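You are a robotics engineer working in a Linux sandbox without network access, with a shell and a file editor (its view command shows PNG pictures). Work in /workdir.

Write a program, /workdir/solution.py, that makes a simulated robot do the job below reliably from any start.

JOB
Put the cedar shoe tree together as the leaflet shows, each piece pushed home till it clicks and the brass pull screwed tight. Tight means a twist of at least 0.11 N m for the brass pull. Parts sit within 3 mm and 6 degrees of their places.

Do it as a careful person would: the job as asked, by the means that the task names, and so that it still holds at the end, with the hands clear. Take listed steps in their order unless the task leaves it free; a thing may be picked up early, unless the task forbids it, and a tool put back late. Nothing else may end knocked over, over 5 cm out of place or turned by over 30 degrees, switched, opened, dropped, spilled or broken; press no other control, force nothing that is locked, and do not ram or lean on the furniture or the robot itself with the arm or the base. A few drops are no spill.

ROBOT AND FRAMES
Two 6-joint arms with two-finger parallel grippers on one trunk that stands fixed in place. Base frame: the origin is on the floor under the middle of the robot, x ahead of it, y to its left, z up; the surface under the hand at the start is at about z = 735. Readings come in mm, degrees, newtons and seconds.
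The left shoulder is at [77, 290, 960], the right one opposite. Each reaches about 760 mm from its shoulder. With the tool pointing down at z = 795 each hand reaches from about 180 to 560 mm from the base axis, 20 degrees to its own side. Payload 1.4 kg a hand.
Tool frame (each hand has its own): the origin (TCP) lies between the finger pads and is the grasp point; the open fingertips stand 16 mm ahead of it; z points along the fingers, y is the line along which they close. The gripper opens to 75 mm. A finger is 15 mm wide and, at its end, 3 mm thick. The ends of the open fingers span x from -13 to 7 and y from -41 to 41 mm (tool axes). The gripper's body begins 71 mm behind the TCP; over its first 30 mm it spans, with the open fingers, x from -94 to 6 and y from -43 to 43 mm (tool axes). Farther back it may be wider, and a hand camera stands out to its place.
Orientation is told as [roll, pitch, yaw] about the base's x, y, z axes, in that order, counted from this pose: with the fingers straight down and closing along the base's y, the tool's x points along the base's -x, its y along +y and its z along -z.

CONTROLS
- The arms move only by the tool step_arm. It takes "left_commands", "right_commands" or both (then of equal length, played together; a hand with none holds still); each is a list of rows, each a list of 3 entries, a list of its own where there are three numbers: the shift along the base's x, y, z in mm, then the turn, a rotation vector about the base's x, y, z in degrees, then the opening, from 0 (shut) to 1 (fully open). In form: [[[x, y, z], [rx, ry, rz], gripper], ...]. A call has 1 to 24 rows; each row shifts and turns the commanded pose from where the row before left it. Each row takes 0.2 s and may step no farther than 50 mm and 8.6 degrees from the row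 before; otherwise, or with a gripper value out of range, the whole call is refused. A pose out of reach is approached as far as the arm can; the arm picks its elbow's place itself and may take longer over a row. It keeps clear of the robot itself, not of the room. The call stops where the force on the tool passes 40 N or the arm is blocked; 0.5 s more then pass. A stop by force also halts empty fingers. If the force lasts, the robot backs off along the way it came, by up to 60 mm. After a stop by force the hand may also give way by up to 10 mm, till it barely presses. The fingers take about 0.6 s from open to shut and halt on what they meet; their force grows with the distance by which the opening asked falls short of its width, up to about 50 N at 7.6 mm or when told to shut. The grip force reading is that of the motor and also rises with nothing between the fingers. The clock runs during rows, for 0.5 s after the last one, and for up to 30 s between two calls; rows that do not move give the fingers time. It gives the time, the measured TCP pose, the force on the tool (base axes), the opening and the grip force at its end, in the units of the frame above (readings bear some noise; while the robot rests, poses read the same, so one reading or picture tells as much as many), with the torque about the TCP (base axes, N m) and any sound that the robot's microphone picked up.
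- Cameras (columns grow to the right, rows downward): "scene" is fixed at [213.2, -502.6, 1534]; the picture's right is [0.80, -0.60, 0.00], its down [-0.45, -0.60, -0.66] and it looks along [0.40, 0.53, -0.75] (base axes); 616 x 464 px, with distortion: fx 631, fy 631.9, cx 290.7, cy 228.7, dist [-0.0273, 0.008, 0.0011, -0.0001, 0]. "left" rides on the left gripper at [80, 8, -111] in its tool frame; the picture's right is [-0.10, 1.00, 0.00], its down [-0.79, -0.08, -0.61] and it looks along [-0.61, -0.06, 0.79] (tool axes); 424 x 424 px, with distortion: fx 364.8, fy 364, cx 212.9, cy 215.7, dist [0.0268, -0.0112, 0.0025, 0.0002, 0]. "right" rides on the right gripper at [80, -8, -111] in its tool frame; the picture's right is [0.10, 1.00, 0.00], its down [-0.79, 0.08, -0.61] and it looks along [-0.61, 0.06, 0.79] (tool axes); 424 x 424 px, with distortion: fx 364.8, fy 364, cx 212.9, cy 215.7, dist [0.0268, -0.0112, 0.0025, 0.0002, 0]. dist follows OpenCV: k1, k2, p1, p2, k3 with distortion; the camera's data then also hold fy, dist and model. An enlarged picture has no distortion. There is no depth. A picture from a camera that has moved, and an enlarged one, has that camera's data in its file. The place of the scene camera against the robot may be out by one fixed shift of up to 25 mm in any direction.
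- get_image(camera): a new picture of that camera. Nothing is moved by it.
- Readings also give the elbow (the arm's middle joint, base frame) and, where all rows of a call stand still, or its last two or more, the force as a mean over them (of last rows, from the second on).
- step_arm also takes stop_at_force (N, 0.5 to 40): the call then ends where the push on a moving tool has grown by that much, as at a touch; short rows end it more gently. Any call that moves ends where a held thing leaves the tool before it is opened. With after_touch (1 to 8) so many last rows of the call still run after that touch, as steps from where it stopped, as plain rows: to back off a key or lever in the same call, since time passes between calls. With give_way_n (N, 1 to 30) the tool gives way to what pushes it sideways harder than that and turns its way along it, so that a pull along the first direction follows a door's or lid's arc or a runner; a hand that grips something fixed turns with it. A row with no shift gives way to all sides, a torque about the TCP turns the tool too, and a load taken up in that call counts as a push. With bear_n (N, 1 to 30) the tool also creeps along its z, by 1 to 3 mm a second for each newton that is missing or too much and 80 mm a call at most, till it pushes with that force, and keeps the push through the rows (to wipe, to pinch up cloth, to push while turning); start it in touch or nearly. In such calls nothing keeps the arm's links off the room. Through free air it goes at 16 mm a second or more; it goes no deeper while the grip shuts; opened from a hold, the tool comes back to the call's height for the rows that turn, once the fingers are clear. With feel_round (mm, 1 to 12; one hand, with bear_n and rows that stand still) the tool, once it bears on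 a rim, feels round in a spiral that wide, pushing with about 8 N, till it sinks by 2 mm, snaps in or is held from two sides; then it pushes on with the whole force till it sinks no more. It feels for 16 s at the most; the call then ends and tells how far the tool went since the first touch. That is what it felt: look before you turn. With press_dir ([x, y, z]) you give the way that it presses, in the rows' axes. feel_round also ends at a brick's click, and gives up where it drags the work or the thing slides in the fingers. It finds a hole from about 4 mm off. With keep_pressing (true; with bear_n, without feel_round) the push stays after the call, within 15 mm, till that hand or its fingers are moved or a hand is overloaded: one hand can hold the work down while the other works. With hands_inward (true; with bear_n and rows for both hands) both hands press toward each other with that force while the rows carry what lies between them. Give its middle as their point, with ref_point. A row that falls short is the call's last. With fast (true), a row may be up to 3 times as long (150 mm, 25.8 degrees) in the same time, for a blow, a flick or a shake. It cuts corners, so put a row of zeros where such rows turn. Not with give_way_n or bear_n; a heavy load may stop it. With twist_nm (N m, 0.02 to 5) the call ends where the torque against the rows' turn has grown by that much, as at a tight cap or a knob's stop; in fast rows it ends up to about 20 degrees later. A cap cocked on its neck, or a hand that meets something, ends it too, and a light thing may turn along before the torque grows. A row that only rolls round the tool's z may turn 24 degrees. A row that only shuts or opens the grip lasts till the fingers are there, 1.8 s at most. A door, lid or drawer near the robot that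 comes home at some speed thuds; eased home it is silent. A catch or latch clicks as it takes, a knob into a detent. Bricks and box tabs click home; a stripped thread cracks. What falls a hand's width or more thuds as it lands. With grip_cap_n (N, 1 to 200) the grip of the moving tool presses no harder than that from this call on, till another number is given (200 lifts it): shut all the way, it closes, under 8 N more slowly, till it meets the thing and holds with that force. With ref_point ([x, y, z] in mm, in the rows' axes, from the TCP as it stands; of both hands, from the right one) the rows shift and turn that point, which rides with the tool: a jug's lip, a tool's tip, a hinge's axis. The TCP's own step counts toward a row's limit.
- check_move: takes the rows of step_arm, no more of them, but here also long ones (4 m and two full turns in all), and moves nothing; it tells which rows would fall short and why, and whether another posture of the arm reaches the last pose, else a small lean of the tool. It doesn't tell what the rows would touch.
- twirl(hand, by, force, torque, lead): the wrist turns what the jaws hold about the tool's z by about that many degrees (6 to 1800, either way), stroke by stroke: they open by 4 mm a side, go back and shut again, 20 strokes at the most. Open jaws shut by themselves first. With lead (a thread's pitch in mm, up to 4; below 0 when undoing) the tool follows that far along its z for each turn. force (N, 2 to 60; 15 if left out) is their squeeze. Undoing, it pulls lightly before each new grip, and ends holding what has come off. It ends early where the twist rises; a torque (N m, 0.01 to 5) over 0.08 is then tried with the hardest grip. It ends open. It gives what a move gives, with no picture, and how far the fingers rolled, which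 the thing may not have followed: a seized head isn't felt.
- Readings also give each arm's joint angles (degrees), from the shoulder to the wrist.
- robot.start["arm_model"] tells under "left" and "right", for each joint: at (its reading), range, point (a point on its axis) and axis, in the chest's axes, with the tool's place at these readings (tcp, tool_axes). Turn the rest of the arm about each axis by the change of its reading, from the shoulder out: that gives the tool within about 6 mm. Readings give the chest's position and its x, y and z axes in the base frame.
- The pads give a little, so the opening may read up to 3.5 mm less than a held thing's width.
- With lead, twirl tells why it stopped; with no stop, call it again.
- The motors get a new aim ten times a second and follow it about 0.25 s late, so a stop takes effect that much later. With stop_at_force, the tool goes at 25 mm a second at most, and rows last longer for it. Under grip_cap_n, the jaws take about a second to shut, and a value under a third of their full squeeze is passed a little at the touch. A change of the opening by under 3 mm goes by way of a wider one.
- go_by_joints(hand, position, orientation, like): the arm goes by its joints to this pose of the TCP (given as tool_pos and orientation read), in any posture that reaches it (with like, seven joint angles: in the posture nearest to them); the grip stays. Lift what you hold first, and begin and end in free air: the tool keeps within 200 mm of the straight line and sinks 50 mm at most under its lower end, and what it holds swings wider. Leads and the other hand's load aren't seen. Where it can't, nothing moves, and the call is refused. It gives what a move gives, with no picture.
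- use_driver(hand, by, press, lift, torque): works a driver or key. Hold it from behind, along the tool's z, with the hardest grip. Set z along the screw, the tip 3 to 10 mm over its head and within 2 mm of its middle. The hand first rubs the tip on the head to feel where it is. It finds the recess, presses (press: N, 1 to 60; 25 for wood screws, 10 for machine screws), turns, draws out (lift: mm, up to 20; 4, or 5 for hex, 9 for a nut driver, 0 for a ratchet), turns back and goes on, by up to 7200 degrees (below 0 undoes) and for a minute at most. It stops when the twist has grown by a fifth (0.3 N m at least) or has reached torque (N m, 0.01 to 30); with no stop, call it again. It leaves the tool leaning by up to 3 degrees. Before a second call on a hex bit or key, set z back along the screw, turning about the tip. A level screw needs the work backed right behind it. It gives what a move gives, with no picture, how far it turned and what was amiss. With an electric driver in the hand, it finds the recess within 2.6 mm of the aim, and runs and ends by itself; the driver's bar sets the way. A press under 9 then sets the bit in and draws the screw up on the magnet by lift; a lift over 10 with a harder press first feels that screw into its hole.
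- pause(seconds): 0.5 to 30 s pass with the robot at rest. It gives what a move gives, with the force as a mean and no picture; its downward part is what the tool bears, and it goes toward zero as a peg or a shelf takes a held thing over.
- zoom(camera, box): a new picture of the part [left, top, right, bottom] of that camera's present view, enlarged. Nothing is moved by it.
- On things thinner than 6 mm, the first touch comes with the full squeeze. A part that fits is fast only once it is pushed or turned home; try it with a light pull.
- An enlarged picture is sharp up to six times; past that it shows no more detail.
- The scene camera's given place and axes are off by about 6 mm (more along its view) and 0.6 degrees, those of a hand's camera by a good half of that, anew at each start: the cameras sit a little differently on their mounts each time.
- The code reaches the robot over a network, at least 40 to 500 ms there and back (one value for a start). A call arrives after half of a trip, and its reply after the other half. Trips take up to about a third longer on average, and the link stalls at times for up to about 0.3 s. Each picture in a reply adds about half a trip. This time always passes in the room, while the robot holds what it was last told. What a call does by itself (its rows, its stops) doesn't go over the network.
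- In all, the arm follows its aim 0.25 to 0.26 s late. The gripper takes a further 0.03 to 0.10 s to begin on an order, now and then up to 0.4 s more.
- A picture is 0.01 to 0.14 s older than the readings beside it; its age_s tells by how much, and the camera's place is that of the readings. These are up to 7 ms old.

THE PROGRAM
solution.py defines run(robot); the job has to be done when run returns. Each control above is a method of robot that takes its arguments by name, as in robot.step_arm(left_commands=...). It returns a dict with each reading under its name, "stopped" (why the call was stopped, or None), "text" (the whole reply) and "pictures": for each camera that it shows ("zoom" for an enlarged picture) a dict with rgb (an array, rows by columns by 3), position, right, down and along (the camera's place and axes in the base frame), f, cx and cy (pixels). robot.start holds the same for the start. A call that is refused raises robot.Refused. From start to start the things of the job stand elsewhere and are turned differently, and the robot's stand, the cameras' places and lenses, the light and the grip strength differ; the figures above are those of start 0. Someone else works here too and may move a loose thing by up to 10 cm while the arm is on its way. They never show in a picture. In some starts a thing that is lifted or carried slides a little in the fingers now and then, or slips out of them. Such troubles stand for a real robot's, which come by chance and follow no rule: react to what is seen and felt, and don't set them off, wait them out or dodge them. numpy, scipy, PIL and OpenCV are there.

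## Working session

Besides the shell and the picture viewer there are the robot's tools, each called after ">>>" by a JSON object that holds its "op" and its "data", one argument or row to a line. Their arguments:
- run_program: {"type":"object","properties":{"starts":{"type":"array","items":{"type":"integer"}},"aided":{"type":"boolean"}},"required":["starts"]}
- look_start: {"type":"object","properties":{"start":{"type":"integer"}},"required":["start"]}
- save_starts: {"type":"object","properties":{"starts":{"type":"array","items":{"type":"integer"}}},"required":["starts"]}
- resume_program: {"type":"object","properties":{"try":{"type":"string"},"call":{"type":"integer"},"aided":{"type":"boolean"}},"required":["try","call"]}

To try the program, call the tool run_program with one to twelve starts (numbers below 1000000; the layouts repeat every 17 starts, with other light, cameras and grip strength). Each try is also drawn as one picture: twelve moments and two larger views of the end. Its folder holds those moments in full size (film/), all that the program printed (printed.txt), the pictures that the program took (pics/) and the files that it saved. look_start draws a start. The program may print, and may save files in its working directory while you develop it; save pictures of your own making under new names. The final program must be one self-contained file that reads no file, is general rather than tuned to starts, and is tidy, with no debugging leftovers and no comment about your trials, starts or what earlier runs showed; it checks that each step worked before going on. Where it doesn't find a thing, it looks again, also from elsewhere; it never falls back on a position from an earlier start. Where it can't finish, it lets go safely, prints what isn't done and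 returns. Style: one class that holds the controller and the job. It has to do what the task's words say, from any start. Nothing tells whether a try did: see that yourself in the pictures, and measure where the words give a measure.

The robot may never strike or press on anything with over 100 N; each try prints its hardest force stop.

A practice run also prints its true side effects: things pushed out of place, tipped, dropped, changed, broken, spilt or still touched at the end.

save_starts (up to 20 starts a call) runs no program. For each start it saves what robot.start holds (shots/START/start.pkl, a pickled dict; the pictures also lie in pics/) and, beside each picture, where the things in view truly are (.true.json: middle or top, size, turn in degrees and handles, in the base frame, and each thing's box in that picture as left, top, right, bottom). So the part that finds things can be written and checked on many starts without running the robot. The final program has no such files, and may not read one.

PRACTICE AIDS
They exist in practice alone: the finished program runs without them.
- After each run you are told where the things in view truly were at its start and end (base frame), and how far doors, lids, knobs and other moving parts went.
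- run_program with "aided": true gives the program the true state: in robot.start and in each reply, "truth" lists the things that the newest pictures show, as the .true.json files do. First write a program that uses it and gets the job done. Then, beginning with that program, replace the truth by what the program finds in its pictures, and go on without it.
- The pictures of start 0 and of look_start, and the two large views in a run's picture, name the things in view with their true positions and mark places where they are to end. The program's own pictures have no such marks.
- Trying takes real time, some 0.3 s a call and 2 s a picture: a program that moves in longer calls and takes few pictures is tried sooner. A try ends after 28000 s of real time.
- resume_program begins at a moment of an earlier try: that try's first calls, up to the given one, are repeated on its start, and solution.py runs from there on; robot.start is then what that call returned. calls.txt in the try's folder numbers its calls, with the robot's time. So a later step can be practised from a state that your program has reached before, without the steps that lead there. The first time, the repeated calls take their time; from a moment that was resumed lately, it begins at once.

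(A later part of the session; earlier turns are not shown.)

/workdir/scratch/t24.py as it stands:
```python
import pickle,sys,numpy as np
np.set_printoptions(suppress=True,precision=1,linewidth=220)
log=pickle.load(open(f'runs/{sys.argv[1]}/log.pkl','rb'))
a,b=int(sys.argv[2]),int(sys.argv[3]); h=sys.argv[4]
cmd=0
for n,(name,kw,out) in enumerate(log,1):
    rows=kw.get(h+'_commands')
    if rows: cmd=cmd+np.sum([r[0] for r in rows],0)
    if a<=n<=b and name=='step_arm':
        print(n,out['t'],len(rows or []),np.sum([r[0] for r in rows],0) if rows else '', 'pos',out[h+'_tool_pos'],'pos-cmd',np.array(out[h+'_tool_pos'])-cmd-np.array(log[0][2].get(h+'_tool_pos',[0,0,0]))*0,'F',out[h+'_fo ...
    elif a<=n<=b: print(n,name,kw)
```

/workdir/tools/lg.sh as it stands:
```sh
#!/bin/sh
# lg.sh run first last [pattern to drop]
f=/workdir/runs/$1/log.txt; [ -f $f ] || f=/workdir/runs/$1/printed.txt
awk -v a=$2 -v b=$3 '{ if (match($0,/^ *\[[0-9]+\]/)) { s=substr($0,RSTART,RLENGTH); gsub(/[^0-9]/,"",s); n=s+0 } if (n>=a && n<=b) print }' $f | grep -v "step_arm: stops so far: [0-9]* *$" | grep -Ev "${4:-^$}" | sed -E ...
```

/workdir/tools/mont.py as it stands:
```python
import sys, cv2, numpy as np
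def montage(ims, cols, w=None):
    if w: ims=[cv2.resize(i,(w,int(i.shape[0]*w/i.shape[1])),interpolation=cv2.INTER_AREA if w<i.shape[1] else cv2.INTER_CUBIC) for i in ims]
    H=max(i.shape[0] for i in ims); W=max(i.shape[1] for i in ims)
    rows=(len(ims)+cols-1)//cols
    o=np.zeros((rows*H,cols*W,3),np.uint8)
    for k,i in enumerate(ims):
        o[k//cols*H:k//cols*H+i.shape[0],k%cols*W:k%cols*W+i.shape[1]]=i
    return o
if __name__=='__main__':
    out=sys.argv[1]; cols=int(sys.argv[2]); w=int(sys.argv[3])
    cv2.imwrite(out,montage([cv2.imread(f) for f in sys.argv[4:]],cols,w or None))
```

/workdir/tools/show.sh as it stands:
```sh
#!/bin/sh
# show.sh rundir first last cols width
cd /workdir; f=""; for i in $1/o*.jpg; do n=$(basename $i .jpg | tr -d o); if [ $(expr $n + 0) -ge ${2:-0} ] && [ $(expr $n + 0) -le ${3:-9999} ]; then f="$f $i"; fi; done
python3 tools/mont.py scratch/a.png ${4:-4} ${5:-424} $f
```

View /workdir/scratch/a.png

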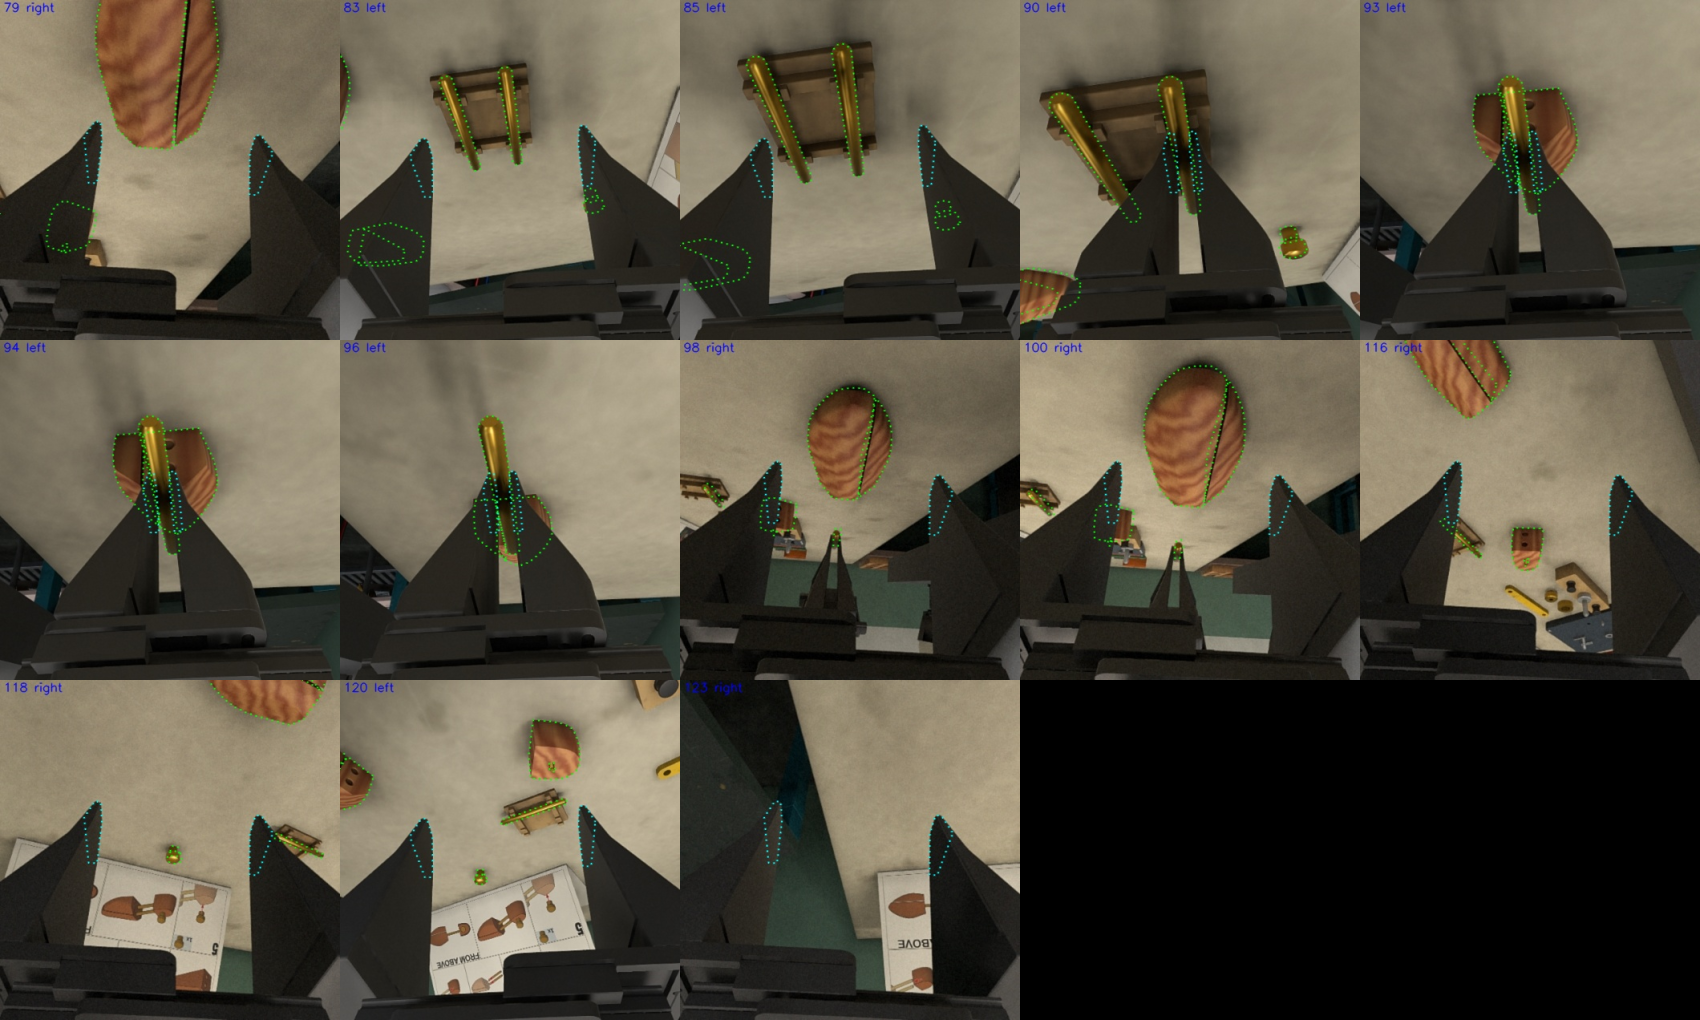

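```bash
cd /workdir && python3 scratch/t24.py 029_start38 105 114 left | cut -c1-200; grep -l "" runs/02[3-9]_*/log.txt | while read f; do grep -H -B0 "left the tool\|thud" $f | grep -v "^.*Trouble\|swing" | sed 's/runs.//; s/.log.txt//' | cut -c1-150; done
```

```text
105 197.1 0  pos [332.3, 22.5, 825.0] pos-cmd [346.7 191.  959.1] F [0.7, -1.2, -0.6] q [44.2, 26.7, 0.0, 107.4]
106 199.7 8 [ -1.1 -21.  -69.3] pos [332.3, 1.8, 762.5] pos-cmd [347.8 191.3 965.9] F [0.2, -0.9, 0.2] q [46.2, 36.8, 0.0, 108.4]
107 201.0 0  pos [332.3, 1.8, 762.4] pos-cmd [347.8 191.3 965.8] F [0.1, 0.8, -0.1] q [46.2, 36.8, 0.0, 108.4]
108 203.1 0  pos [332.3, 1.8, 762.4] pos-cmd [347.8 191.3 965.8] F [0.8, 0.7, -0.2] q [46.2, 36.8, 0.0, 108.4]
109 205.0 0  pos [332.3, 1.8, 762.4] pos-cmd [347.8 191.3 965.8] F [0.0, 0.4, 0.0] q [46.2, 36.8, 0.0, 108.4]
110 210.0 0  pos [332.3, 1.7, 762.4] pos-cmd [347.8 191.2 965.8] F [-0.1, 0.5, 0.4] q [46.2, 36.8, 0.0, 108.4]
111 211.3 2 [0. 0. 0.] pos [332.5, 1.8, 762.5] pos-cmd [348.  191.3 965.9] F [0.0, 0.1, -0.2] q [46.1, 36.8, 0.0, 108.4]
112 213.6 8 [ 2.8 19.8 61.3] pos [332.9, 21.7, 820.1] pos-cmd [345.6 191.4 962.2] F [-0.2, -0.6, -0.4] q [44.2, 26.9, 0.0, 108.8]
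113 215.5 6 [-2.5 38.1 22.4] pos [333.2, 59.0, 843.8] pos-cmd [348.4 190.6 963.5] F [0.2, -0.3, -0.6] q [39.7, 19.7, 0.0, 113.0]
114 220.4 21 [-40.5 334.3  98.2] pos [292.4, 393.3, 944.4] pos-cmd [348.1 190.6 965.9] F [-0.8, -0.9, -1.5] q [-19.7, -0.9, 0.0, 112.8]
026_start18:  [104] step_arm: stopped in row 8 (left hand): the held thing left the tool; the commanded pose is now the measured one stopped in row 8 
026_start25:  [17] step_arm: stopped in row 9 (right hand): the held thing left the tool; the commanded pose is now the measured one stopped in row 9 
027_start17:  [318] step_arm: stopped in row 3 (right hand): the held thing left the tool; the commanded pose is now the measured one stopped in row 3
027_start25:  [357] step_arm: stopped in row 12 (right hand): the held thing left the tool; the commanded pose is now the measured one stopped in row 
028_start25:  [498] step_arm: stopped in row 6 (right hand): the held thing left the tool; the commanded pose is now the measured one stopped in row 6
029_start35:  [230] step_arm: stopped in row 9 (left hand): the held thing left the tool; the commanded pose is now the measured one stopped in row 9 
029_start38:  [106] step_arm: stopped in row 8 (left hand): the held thing left the tool; the commanded pose is now the measured one stopped in row 8 
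--
029_start38:  [112] step_arm: heard: thud, thud 
```

View /workdir/runs/029_start38/film.png

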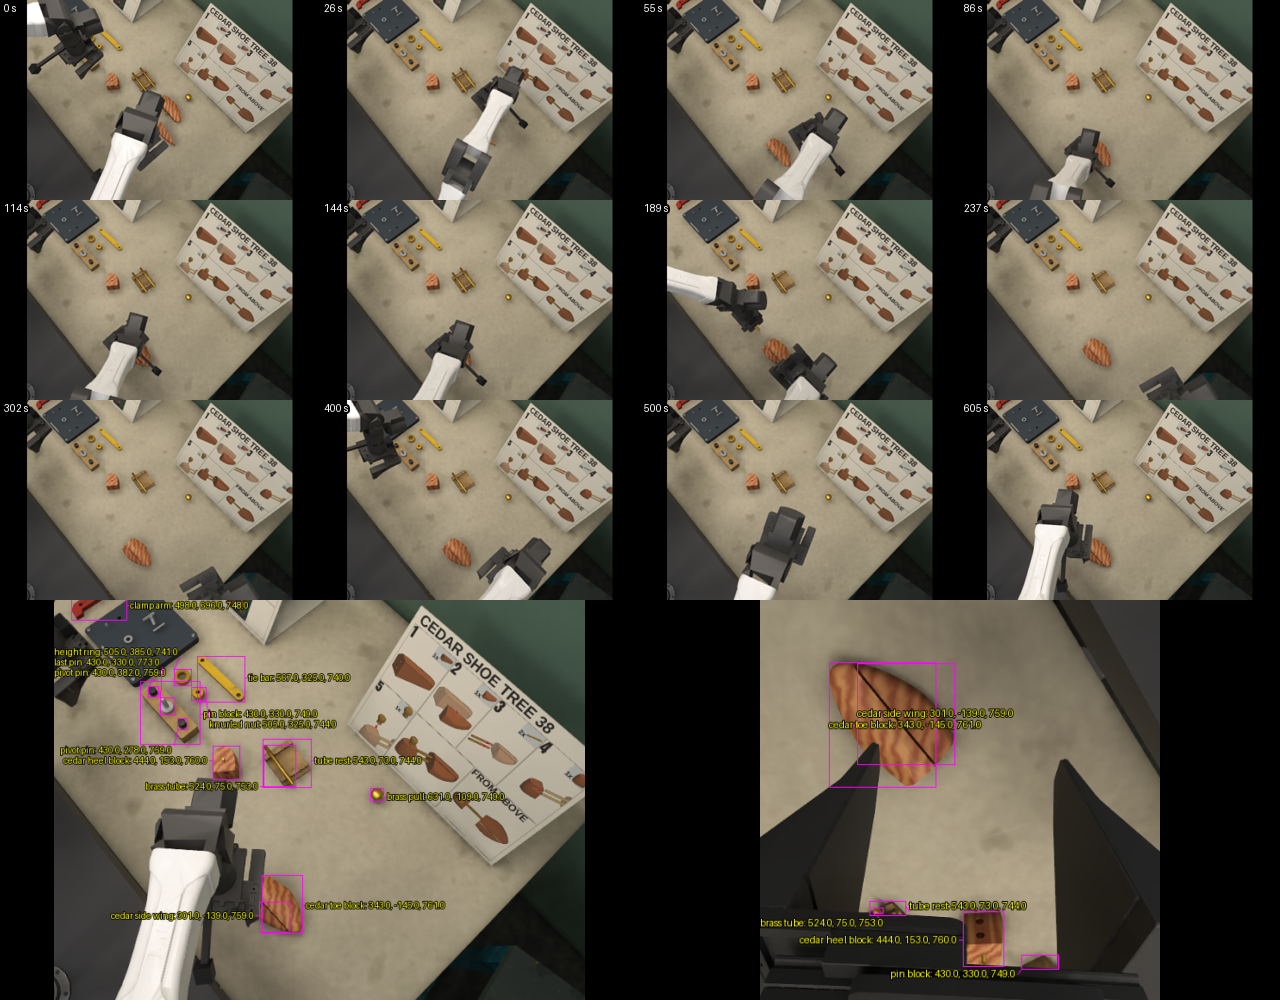

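```bash
cd /workdir && W=150 tools/lg.sh 026_start18 100 135 "track (right|left) (toe|heel|brass)" | head -50; python3 scratch/t24.py 026_start18 103 104 left | cut -c1-200; echo; W=150 tools/lg.sh 029_start35 218 245 "track (right|left) (toe|brass)" | head -50;  python3 scratch/t24.py 029_start35 229 231 left | cut -c1-200; tools/show.sh runs/029_start35 222 262 5 340
```

```text
[100] move right to [289.2 75.5 778.6] miss [-0. 0.4 1.1 0.1 -0.2 0.1]
[101] move right to [289.2 75.5 778.6] miss [1.5 0.1 0.9 0.2 0.1 -0.4]
[102] move right to [289.2 75.5 778.6] miss [-2.3 -2.4 -2.2 -0.5 0.2 0.5]
 [104] step_arm: stopped in row 8 (left hand): the held thing left the tool
Trouble with the first tube: the left arm was stopped (stopped in row 8 (left hand): the held thing left the tool
[104] RECOVER
[105] gap right 37.3 -> 37.4 force 0.1
[106] move right to [288.6 38.2 820.1] miss [-3.4 -8.3 -7. -1.8 0.7 -0.4]
[107] move right to [288.6 38.2 820.1] miss [-0.3 1. 1.9 0.2 0.1 -0.1]
[108] move right to [288. -2.1 834.1] miss [0.1 -0.3 -0.7 -0.3 -0.2 -0.2]
[109] move right to [298.6 -300. 940.9] miss [-1.1 0.4 -0.2 0.6 0.5 -0.1]
[110] track left first tube held: False q=[0.37, 0.46] shown=0.52 n=76 
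[110] detect left first tube: True (array([293.2, 261.6, 736.1]), -92) 
[110] PUT first tube [390.1 -9.2 753.] -94
[111] move left to [393.2 3.5 842.7] miss [-1.3 -0.6 0.6 -0.2 0.1 -0.]
[112] move left to [393.2 3.5 842.7] miss [1.1 0.8 -0.6 0.3 -0.1 0.1]
[113] track left first tube held: False q=[0.03, 0.08] shown=0.66 n=88 
[113] detect left first tube: False 
[113] track left second tube: True q=[0.91] shown=0.78 n=138 [1.8 4.6 1.8 0.6 -0.4 0.3] 
[114] track left first tube held: False q=[0.0, 0.0] shown=0.64 n=88 
[114] detect left first tube: False 
[114] track left second tube: True q=[0.92] shown=0.78 n=138 [0.5 -0.2 -0.5 -0. -0. 0.] 
[115] move left to [298.6 300. 940.9] miss [0.4 -0.7 -1.3 -0.3 -0.1 -0.1]
[116] move right to [276.9 -105.3 983.5] miss [-1.1 -0.1 -0. 0. 0.4 0.2]
[117] track right second tube: True q=[0.99] shown=1.00 n=104 [1.5 -0.9 1. 0.1 -0. 0.4] 
[118] move right to [342. -221.3 984.9] miss [0.8 0.6 1. 0.1 -0. -0.2]
[119] detect right toe block: False 
[120] move left to [318.2 158. 986.8] miss [-1.4 0.3 -1.5 0.2 0.3 -0.1]
[121] track left second tube: True q=[0.97] shown=1.00 n=100 [-0.2 -0.9 1. -0.1 -0.1 -0.3] 
[122] move left to [298.6 300. 940.9] miss [0.9 -0.1 0.4 -0. 0.2 -0.1]
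[123] move right to [342.3 -367.3 982.1] miss [-1.9 -0.7 -0.8 0.1 0.2 -0.2]
[124] detect right toe block: False 
[125] move right to [340. -167.9 1009.] miss [0.9 1. -0. -0. 0.4 0.4]
[126] detect right toe block: False 
[126] track right second tube: True q=[0.86] shown=0.46 n=52 [0. 0.1 -0.1 0. 0. 0.1] 
[127] move right to [369.9 -294.8 1009.6] miss [1.9 -1.7 -0.3 -0.1 -0.1 -0.6]
[128] detect right toe block: False 
[129] move left to [352.3 214. 1000.3] miss [0.6 -1.1 0.5 0.1 0.1 0.1]
[130] detect left toe block: False 
[131] move right to [288. -138.2 971.8] miss [-1.6 0.6 -0.2 0.4 -0.1 0.4]
[132] track right second tube: True q=[0.98] shown=0.94 n=91 [0.1 -0.3 -0.1 -0. 0. -0.] 
[133] move right to [298.6 -300. 940.9] miss [-0.4 -0. -1. -0.2 0.3 0.1]
[134] move left to [279.2 124.6 972.5] miss [0.2 -0.6 -0.2 -0.2 -0.2 -0.]
[135] track left second tube: True q=[0.99] shown=0.98 n=95 [0.1 0.2 0.3 -0. -0.1 0.] 
103 163.2 0  pos [307.6, 281.5, 825.4] pos-cmd [313.1 122.3 964. ] F [-0.9, 0.3, -0.3] q [3.9, 2.1, 0.0, 139.1]
104 165.7 8 [ -5.5 -16.8 -67.4] pos [306.8, 266.2, 764.1] pos-cmd [317.8 123.8 970.1] F [0.4, 0.1, 1.4] q [7.5, 13.7, 0.0, 145.4]

[218] move right to [320.5 78.9 818.3] miss [0.1 -1.4 -1.6 0.1 0.2 -0.]
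[219] move right to [283.6 -390. 940.9] miss [0.3 0.7 0. 0.2 -0.1 -0.1]
[219] CHECKPOINT heel_block t 382.8
[219] PICK left heel block
[220] move left to [482.5 169.8 850.4] miss [0.7 -0.9 -0. -0. 0. 0.2]
[221] track left heel block: True q=[0.93] shown=1.00 n=199 [0.1 0.1 0.1 0.1 -0. -0.3] vs truth [-3. 8.8 0.] 
[222] move left to [465.2 143.3 821.3] miss [-2.5 -0.1 -0.5 0.2 0.3 0.1]
[224] track left heel block: True q=[0.93] shown=1.00 n=203 [-0.3 -0.2 -0.1 -0. -0.1 0.1] vs truth [-3.2 8.9 0.] 
[225] move left to [464.5 142.5 816.4] miss [-1.9 -1.1 0. 0.3 0.2 -0.1]
[226] move left to [458.3 132.9 762.7] miss [0.3 0.5 0.7 -0.1 0.1 -0.1]
[227] gap left 0 -> 51.0 force 35.1
[229] track left heel block held: True q=[0.69, 0.71] shown=0.96 n=189 [2.5 -0.3 0.9 -0.1 -0.5 0.1] vs truth [-2.8 8.4 0.2] 
 [230] step_arm: stopped in row 9 (left hand): the held thing left the tool
Trouble with the heel block: the heel block has slipped out of the fingers.
[230] RECOVER
[231] move left to [283.6 390. 940.9] miss [2.5 -0.4 1.8 0.8 -0.4 -0.1]
[232] move left to [312.3 184.3 969.5] miss [0.1 -1.5 -2.4 -0.1 0.3 0.1]
[234] move left to [283.6 390. 940.9] miss [-1.7 0.5 -0.9 -0.2 0.4 -0.2]
[235] move right to [342.2 -221.3 984.9] miss [-0.7 -0.9 1.3 0. 0.1 -0.2]
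[236] detect right toe block: False 
[237] move left to [318.4 157.8 986.7] miss [0.5 -1.3 0. 0. -0.1 0.]
[239] move left to [283.6 390. 940.9] miss [0.4 0.5 0.2 0.1 -0.2 -0.1]
[240] move right to [342.6 -367.3 982.] miss [-0.4 0.3 -0.9 -0.4 0.1 -0.3]
[241] detect right toe block: False 
[242] move right to [340.2 -167.9 1008.9] miss [0.7 0.7 -1.5 -0.1 -0.2 0.3]
[243] detect right toe block: False 
[244] move right to [370.2 -294.8 1009.5] miss [1.1 -1.7 -0.4 -0.2 0.1 -0.4]
[245] detect right toe block: False 
229 get_image {'camera': 'left'}
230 398.1 21 [-133.1  224.9   75.8] pos [401.1, 114.5, 841.6] pos-cmd [ 384.1 -107.5  965.2] F [2.5, -2.0, -0.4] q [31.4, 27.0, 0.0, 102.5]
231 403.7 24 [-100.3  279.1  102.1] pos [302.9, 391.2, 943.2] pos-cmd [ 386.2 -109.9  964.7] F [0.4, -1.0, 0.5] q [-15.3, -2.5, 0.0, 114.9]
```

View /workdir/scratch/a.png

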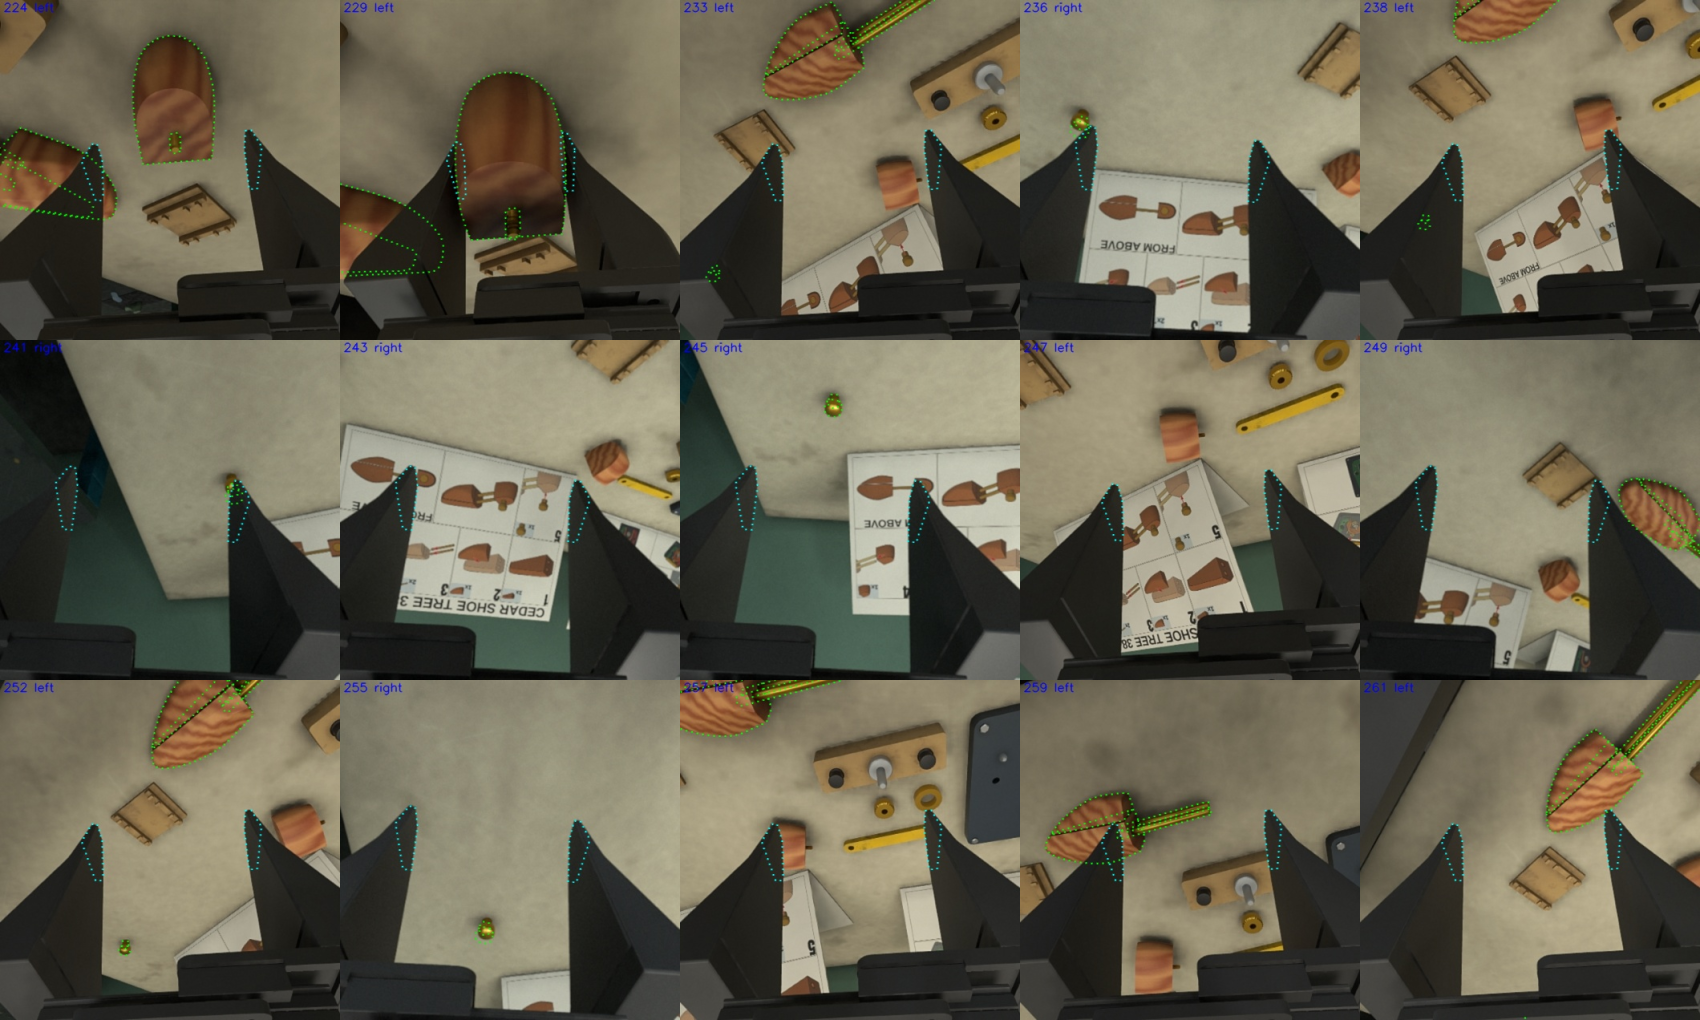

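```bash
cd /workdir && grep -n "CHECKPOINT\|Trouble" runs/029_start41/log.txt | cut -c1-120; n=$(grep "CHECKPOINT first" runs/029_start41/log.txt | head -1 | sed 's/\].*//; s/\[//'); W=130 tools/lg.sh 029_start41 $((n+8)) $((n+75)) "track (right|left) (heel|brass|second)|move right" | head -100; tools/show.sh runs/029_start41 $((n+8)) $((n+75)) 5 340
```

```text
27:[8] CHECKPOINT side_wing t 18.9
144:[89] CHECKPOINT first_tube t 148.1
312:Trouble with the first tube: the first tube does not go home.
348:Trouble with the first tube: the first tube could not be gripped.
366:Trouble with the first tube: the first tube could not be gripped.
385:Trouble with the first tube: the first tube could not be gripped.
465:[330] CHECKPOINT second_tube t 521.9
523:[375] CHECKPOINT heel_block t 591.8
591:[432] CHECKPOINT brass_pull t 678.0
795:[603] CHECKPOINT end t 1043.2
[98] gap left 0 -> 7.8 force 41.1
[99] track left first tube held: None q=[0.59, 0.6] shown=0.65 n=80 
[99] detect left first tube: False 
[99] detect left second tube: True (array([417.2, 1.8, 753.]), -96) 
[100] track left first tube held: None q=[0.47, 0.63] shown=0.64 n=80 
[100] detect left first tube: True (array([376.5, 8.6, 752.1]), -97) 
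[101] move left to [305.5 -57. 827.] miss [-1.1 -0.5 -2.7 -0.1 0. -0.2]
[102] track left first tube held: True q=[0.9] shown=0.49 n=53 [-1.3 -0.1 0.7 0. 0.2 -0.2] 
[102] track left toe block: True q=[0.9] shown=0.91 n=193 [-9.1 -1.9 -0.9 -1.8 1.1 0.5] vs truth [-18.6 9.7 0.] 
[103] track left first tube held: True q=[0.95] shown=0.53 n=58 [-0.5 -0.1 0.5 0. -0. -0.1] 
[103] track left toe block: True q=[1.0] shown=0.91 n=193 [-0.6 -0. 0.5 -0.5 0. 0.] vs truth [-18.3 9.5 0.] 
[104] move left to [313. 25.1 825.4] miss [-0.9 2.6 -1. 0.3 0.1 0.1]
[105] track left first tube held: True q=[0.88] shown=0.61 n=66 [-0.1 -0.1 0.2 0. -0.1 -0.] 
[105] track left toe block: True q=[0.99] shown=0.61 n=81 [-1.3 -2. -1.9 -0.4 0.2 0.1] vs truth [-18.2 9.3 0.] 
[107] track right toe block: True q=[0.85, 0.84] shown=1.00 n=173 [2.6 0.7 0.9 -0.2 -0.1 -0.2] vs truth [-18.7 8.9 0.] 
[107] track right first tube held: None q=[0.0] shown=0.67 n=16 
[109] track right toe block: True q=[0.86] shown=0.94 n=194 [1. -0.5 0.3 -0.2 -0.1 -0.] vs truth [-18.6 8.5 0.] 
[109] track right first tube held: None q=[0.33] shown=0.62 n=15 
[114] move left to [311.3 7. 757.7] miss [-0.2 -1.5 0.4 0.1 0.3 -0.]
[115] move left to [311.3 7. 757.7] miss [0.6 0.8 -0.6 0.1 0.2 0.]
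[116] track left first tube held: True q=[0.95] shown=0.61 n=67 [-0. 0. 0. 0. 0. 0.1] 
[116] track left toe block: None q=[0.0] shown=0.00 n=0 
[116] track left toe block: True q=[0.69, 0.69] shown=0.55 n=27 [1.6 1.4 3.1 0.3 -0.3 -0.] vs truth [-18.4 7. 0.] 
[117] move left to [310.7 -15.5 757.2] miss [0.1 -0.5 1.3 -0.2 -0.2 0.1]
[118] move left to [310.7 -15.5 757.2] miss [0.5 0.6 0.7 -0.2 -0.2 0.2]
[119] move left to [310.7 -15.5 757.2] miss [0. -0.7 -0.3 0.2 0.1 -0.2]
[120] track left first tube held: True q=[0.99] shown=0.58 n=63 [-0.1 0. 0. 0. 0. 0.] 
[121] thrust 4.0 0.0 -> [-22.6 0.5 -0.9 0.1 -0.1 -0.] F [0.0, 1.5, 0.5]
[122] thrust 4.0 0.0 -> [-22.8 -0.4 -0.6 0.2 0.5 0.3] F [-0.2, 1.8, -0.1]
[123] thrust 4.0 1.5 -> [-21.9 -0.5 -1. -0. 0.5 0.3] F [-0.1, 3.5, 0.1]
[124] thrust 4.0 3.0 -> [-21.5 -0.4 -0.8 -0.3 0.6 0.4] F [-4.1, 6.0, 1.3]
[125] thrust 4.0 4.5 -> [-20.5 -0.6 -0.4 -0.2 0.5 0.3] F [0.0, 5.6, -0.1]
[126] thrust 0.0 0.0 -> [-25.3 -0.5 -1. 0.1 0.7 0.1] F [-1.4, 1.7, -0.9]
[127] move left to [310.9 -11.5 757.1] miss [0.2 2.3 -1.6 0.4 -0.2 0.2]
[128] move left to [311.7 6.5 757.6] miss [0.4 1.6 -0.6 0.2 -0.2 0.3]
[129] move left to [311.7 6.5 757.6] miss [-1.6 -0.6 -0.4 0.1 0. -0.5]
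[130] track left first tube held: True q=[0.99] shown=0.61 n=66 [-0.1 0. 0. 0. 0.1 0.] 
[130] track left toe block: None q=[0.0] shown=0.00 n=0 
[130] track left toe block: True q=[0.61, 0.61] shown=0.49 n=24 [0. -1.4 -0.5 -0.1 0.1 -0.1] vs truth [-20.1 6.8 0.] 
[131] move left to [310. -15.7 757.1] miss [-0.2 0.4 0.6 -0.2 -0.2 -0.]
[132] track left first tube held: True q=[0.99] shown=0.57 n=62 [-0. -0. 0. 0. 0. 0.] 
[133] thrust 4.0 0.0 -> [-22.8 0.2 0.3 0.1 -0.3 -0.1] F [-0.1, 0.7, 0.2]
[134] thrust 4.0 0.0 -> [-22.3 -0.1 -1.2 -0.4 0.7 0.3] F [-1.1, 1.7, -0.6]
[135] thrust 4.0 1.5 -> [-21.6 -0.7 -1. -0.5 0.6 0.4] F [-0.1, 3.8, -0.8]
[136] thrust 4.0 3.0 -> [-20.9 -0.3 -0.8 -0.6 0.7 0.3] F [-0.8, 5.1, 0.1]
[137] thrust 4.0 4.5 -> [-20.3 -0.5 -0.5 -0.4 0.4 0.6] F [2.0, 4.2, -0.2]
[138] thrust 0.0 0.0 -> [-23.1 0.3 -1.9 -0.2 0.8 0.5] F [1.2, -1.0, -0.4]
[139] move left to [310.2 -11.8 757.] miss [0.1 -0.7 -1.4 0.5 -0.1 0.2]
[140] move left to [311. 6.2 759.3] miss [0.9 0.3 -1.2 0.3 -0. 0.3]
[141] move left to [311. 6.2 759.3] miss [0.1 0.5 -0.4 0.1 -0. 0.]
[142] track left first tube held: True q=[0.99] shown=0.61 n=67 [-0.1 0. -0. 0. 0.1 0.1] 
[142] track left toe block: None q=[0.0] shown=0.01 n=2 
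[142] track left toe block: None q=[0.59, 0.59] shown=0.43 n=21 
[142] detect left toe block: False 
[143] move left to [310. -15.8 758.9] miss [-0.7 -2.1 1. -0.7 0.1 -0.1]
[144] move left to [310. -15.8 758.9] miss [1.2 -1.1 0.2 -0.3 -0.1 -0.]
[145] move left to [310. -15.8 758.9] miss [-2.1 0.7 -0.3 0.2 0.5 -0.1]
[146] track left first tube held: True q=[0.99] shown=0.61 n=66 [-0. 0. 0. 0. 0. 0.] 
[147] thrust 4.0 0.0 -> [-23.1 1.5 0.8 -0. -0. -0.] F [-0.4, 0.5, 0.4]
[148] thrust 4.0 0.0 -> [-22.5 0.7 -0.2 -0.2 0.6 0.2] F [0.0, 2.1, -0.5]
[149] thrust 4.0 1.5 -> [-22.1 0.3 -0.3 -0.2 0.6 0.5] F [0.0, 1.8, 0.5]
[150] thrust 4.0 3.0 -> [-21.4 0.6 0.2 -0.2 0.7 0.3] F [-0.2, 6.1, 1.0]
[151] thrust 4.0 4.5 -> [-20.7 0.3 -0.5 -0.1 0.3 0.4] F [-1.0, 6.4, -0.3]
[152] thrust 0.0 0.0 -> [-24.3 0.5 -0.8 0.1 0.4 0.1] F [1.0, -1.1, -0.8]
[153] move left to [310.1 -11.9 758.8] miss [0.1 1.1 -0.7 0.4 -0.2 0.2]
[154] move left to [310.9 6.1 755.7] miss [1.2 1.4 0.1 0.4 -0.1 0.3]
[155] move left to [310.9 6.1 755.7] miss [-1.3 0.4 -1.1 0.3 -0.2 -0.1]
[156] track left first tube held: True q=[0.83, 0.99] shown=0.64 n=72 [0.7 0.3 1.3 -0. -2.3 0.5] 
[156] track left toe block: None q=[0.0] shown=0.00 n=0 
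[156] track left toe block: True q=[0.74, 0.74] shown=0.45 n=22 [0.5 -0.5 0.6 0. -0.1 0.1] vs truth [-20.5 6.8 0.] 
[157] move left to [309.1 -15.5 754.3] miss [0.7 -0.6 0.5 -0.5 0.2 -0.]
[158] move left to [309.1 -15.5 754.3] miss [0.6 -1.2 1.2 -0.1 -0.1 -0.1]
[159] move left to [309.1 -15.5 754.3] miss [1.3 -0.2 -0.1 0. 0.1 0.2]
[160] track left first tube held: True q=[0.99] shown=0.60 n=68 [-0.1 -0. -0. 0. 0. -0.] 
[161] thrust 4.0 0.0 -> [-22.4 0.7 0.9 0.1 0. 0.1] F [-0.5, 2.0, 0.2]
[162] thrust 4.0 0.0 -> [-22.3 0.1 -0.1 -0.1 0.8 0.5] F [-0.3, 2.4, -0.4]
[163] thrust 4.0 1.5 -> [-21.8 0.3 0.3 -0. 0.7 0.2] F [-0.3, 3.7, -0.1]
[164] thrust 4.0 3.0 -> [-21. 0.2 0.7 -0.1 0.5 0.5] F [1.3, 2.0, 0.5]
```

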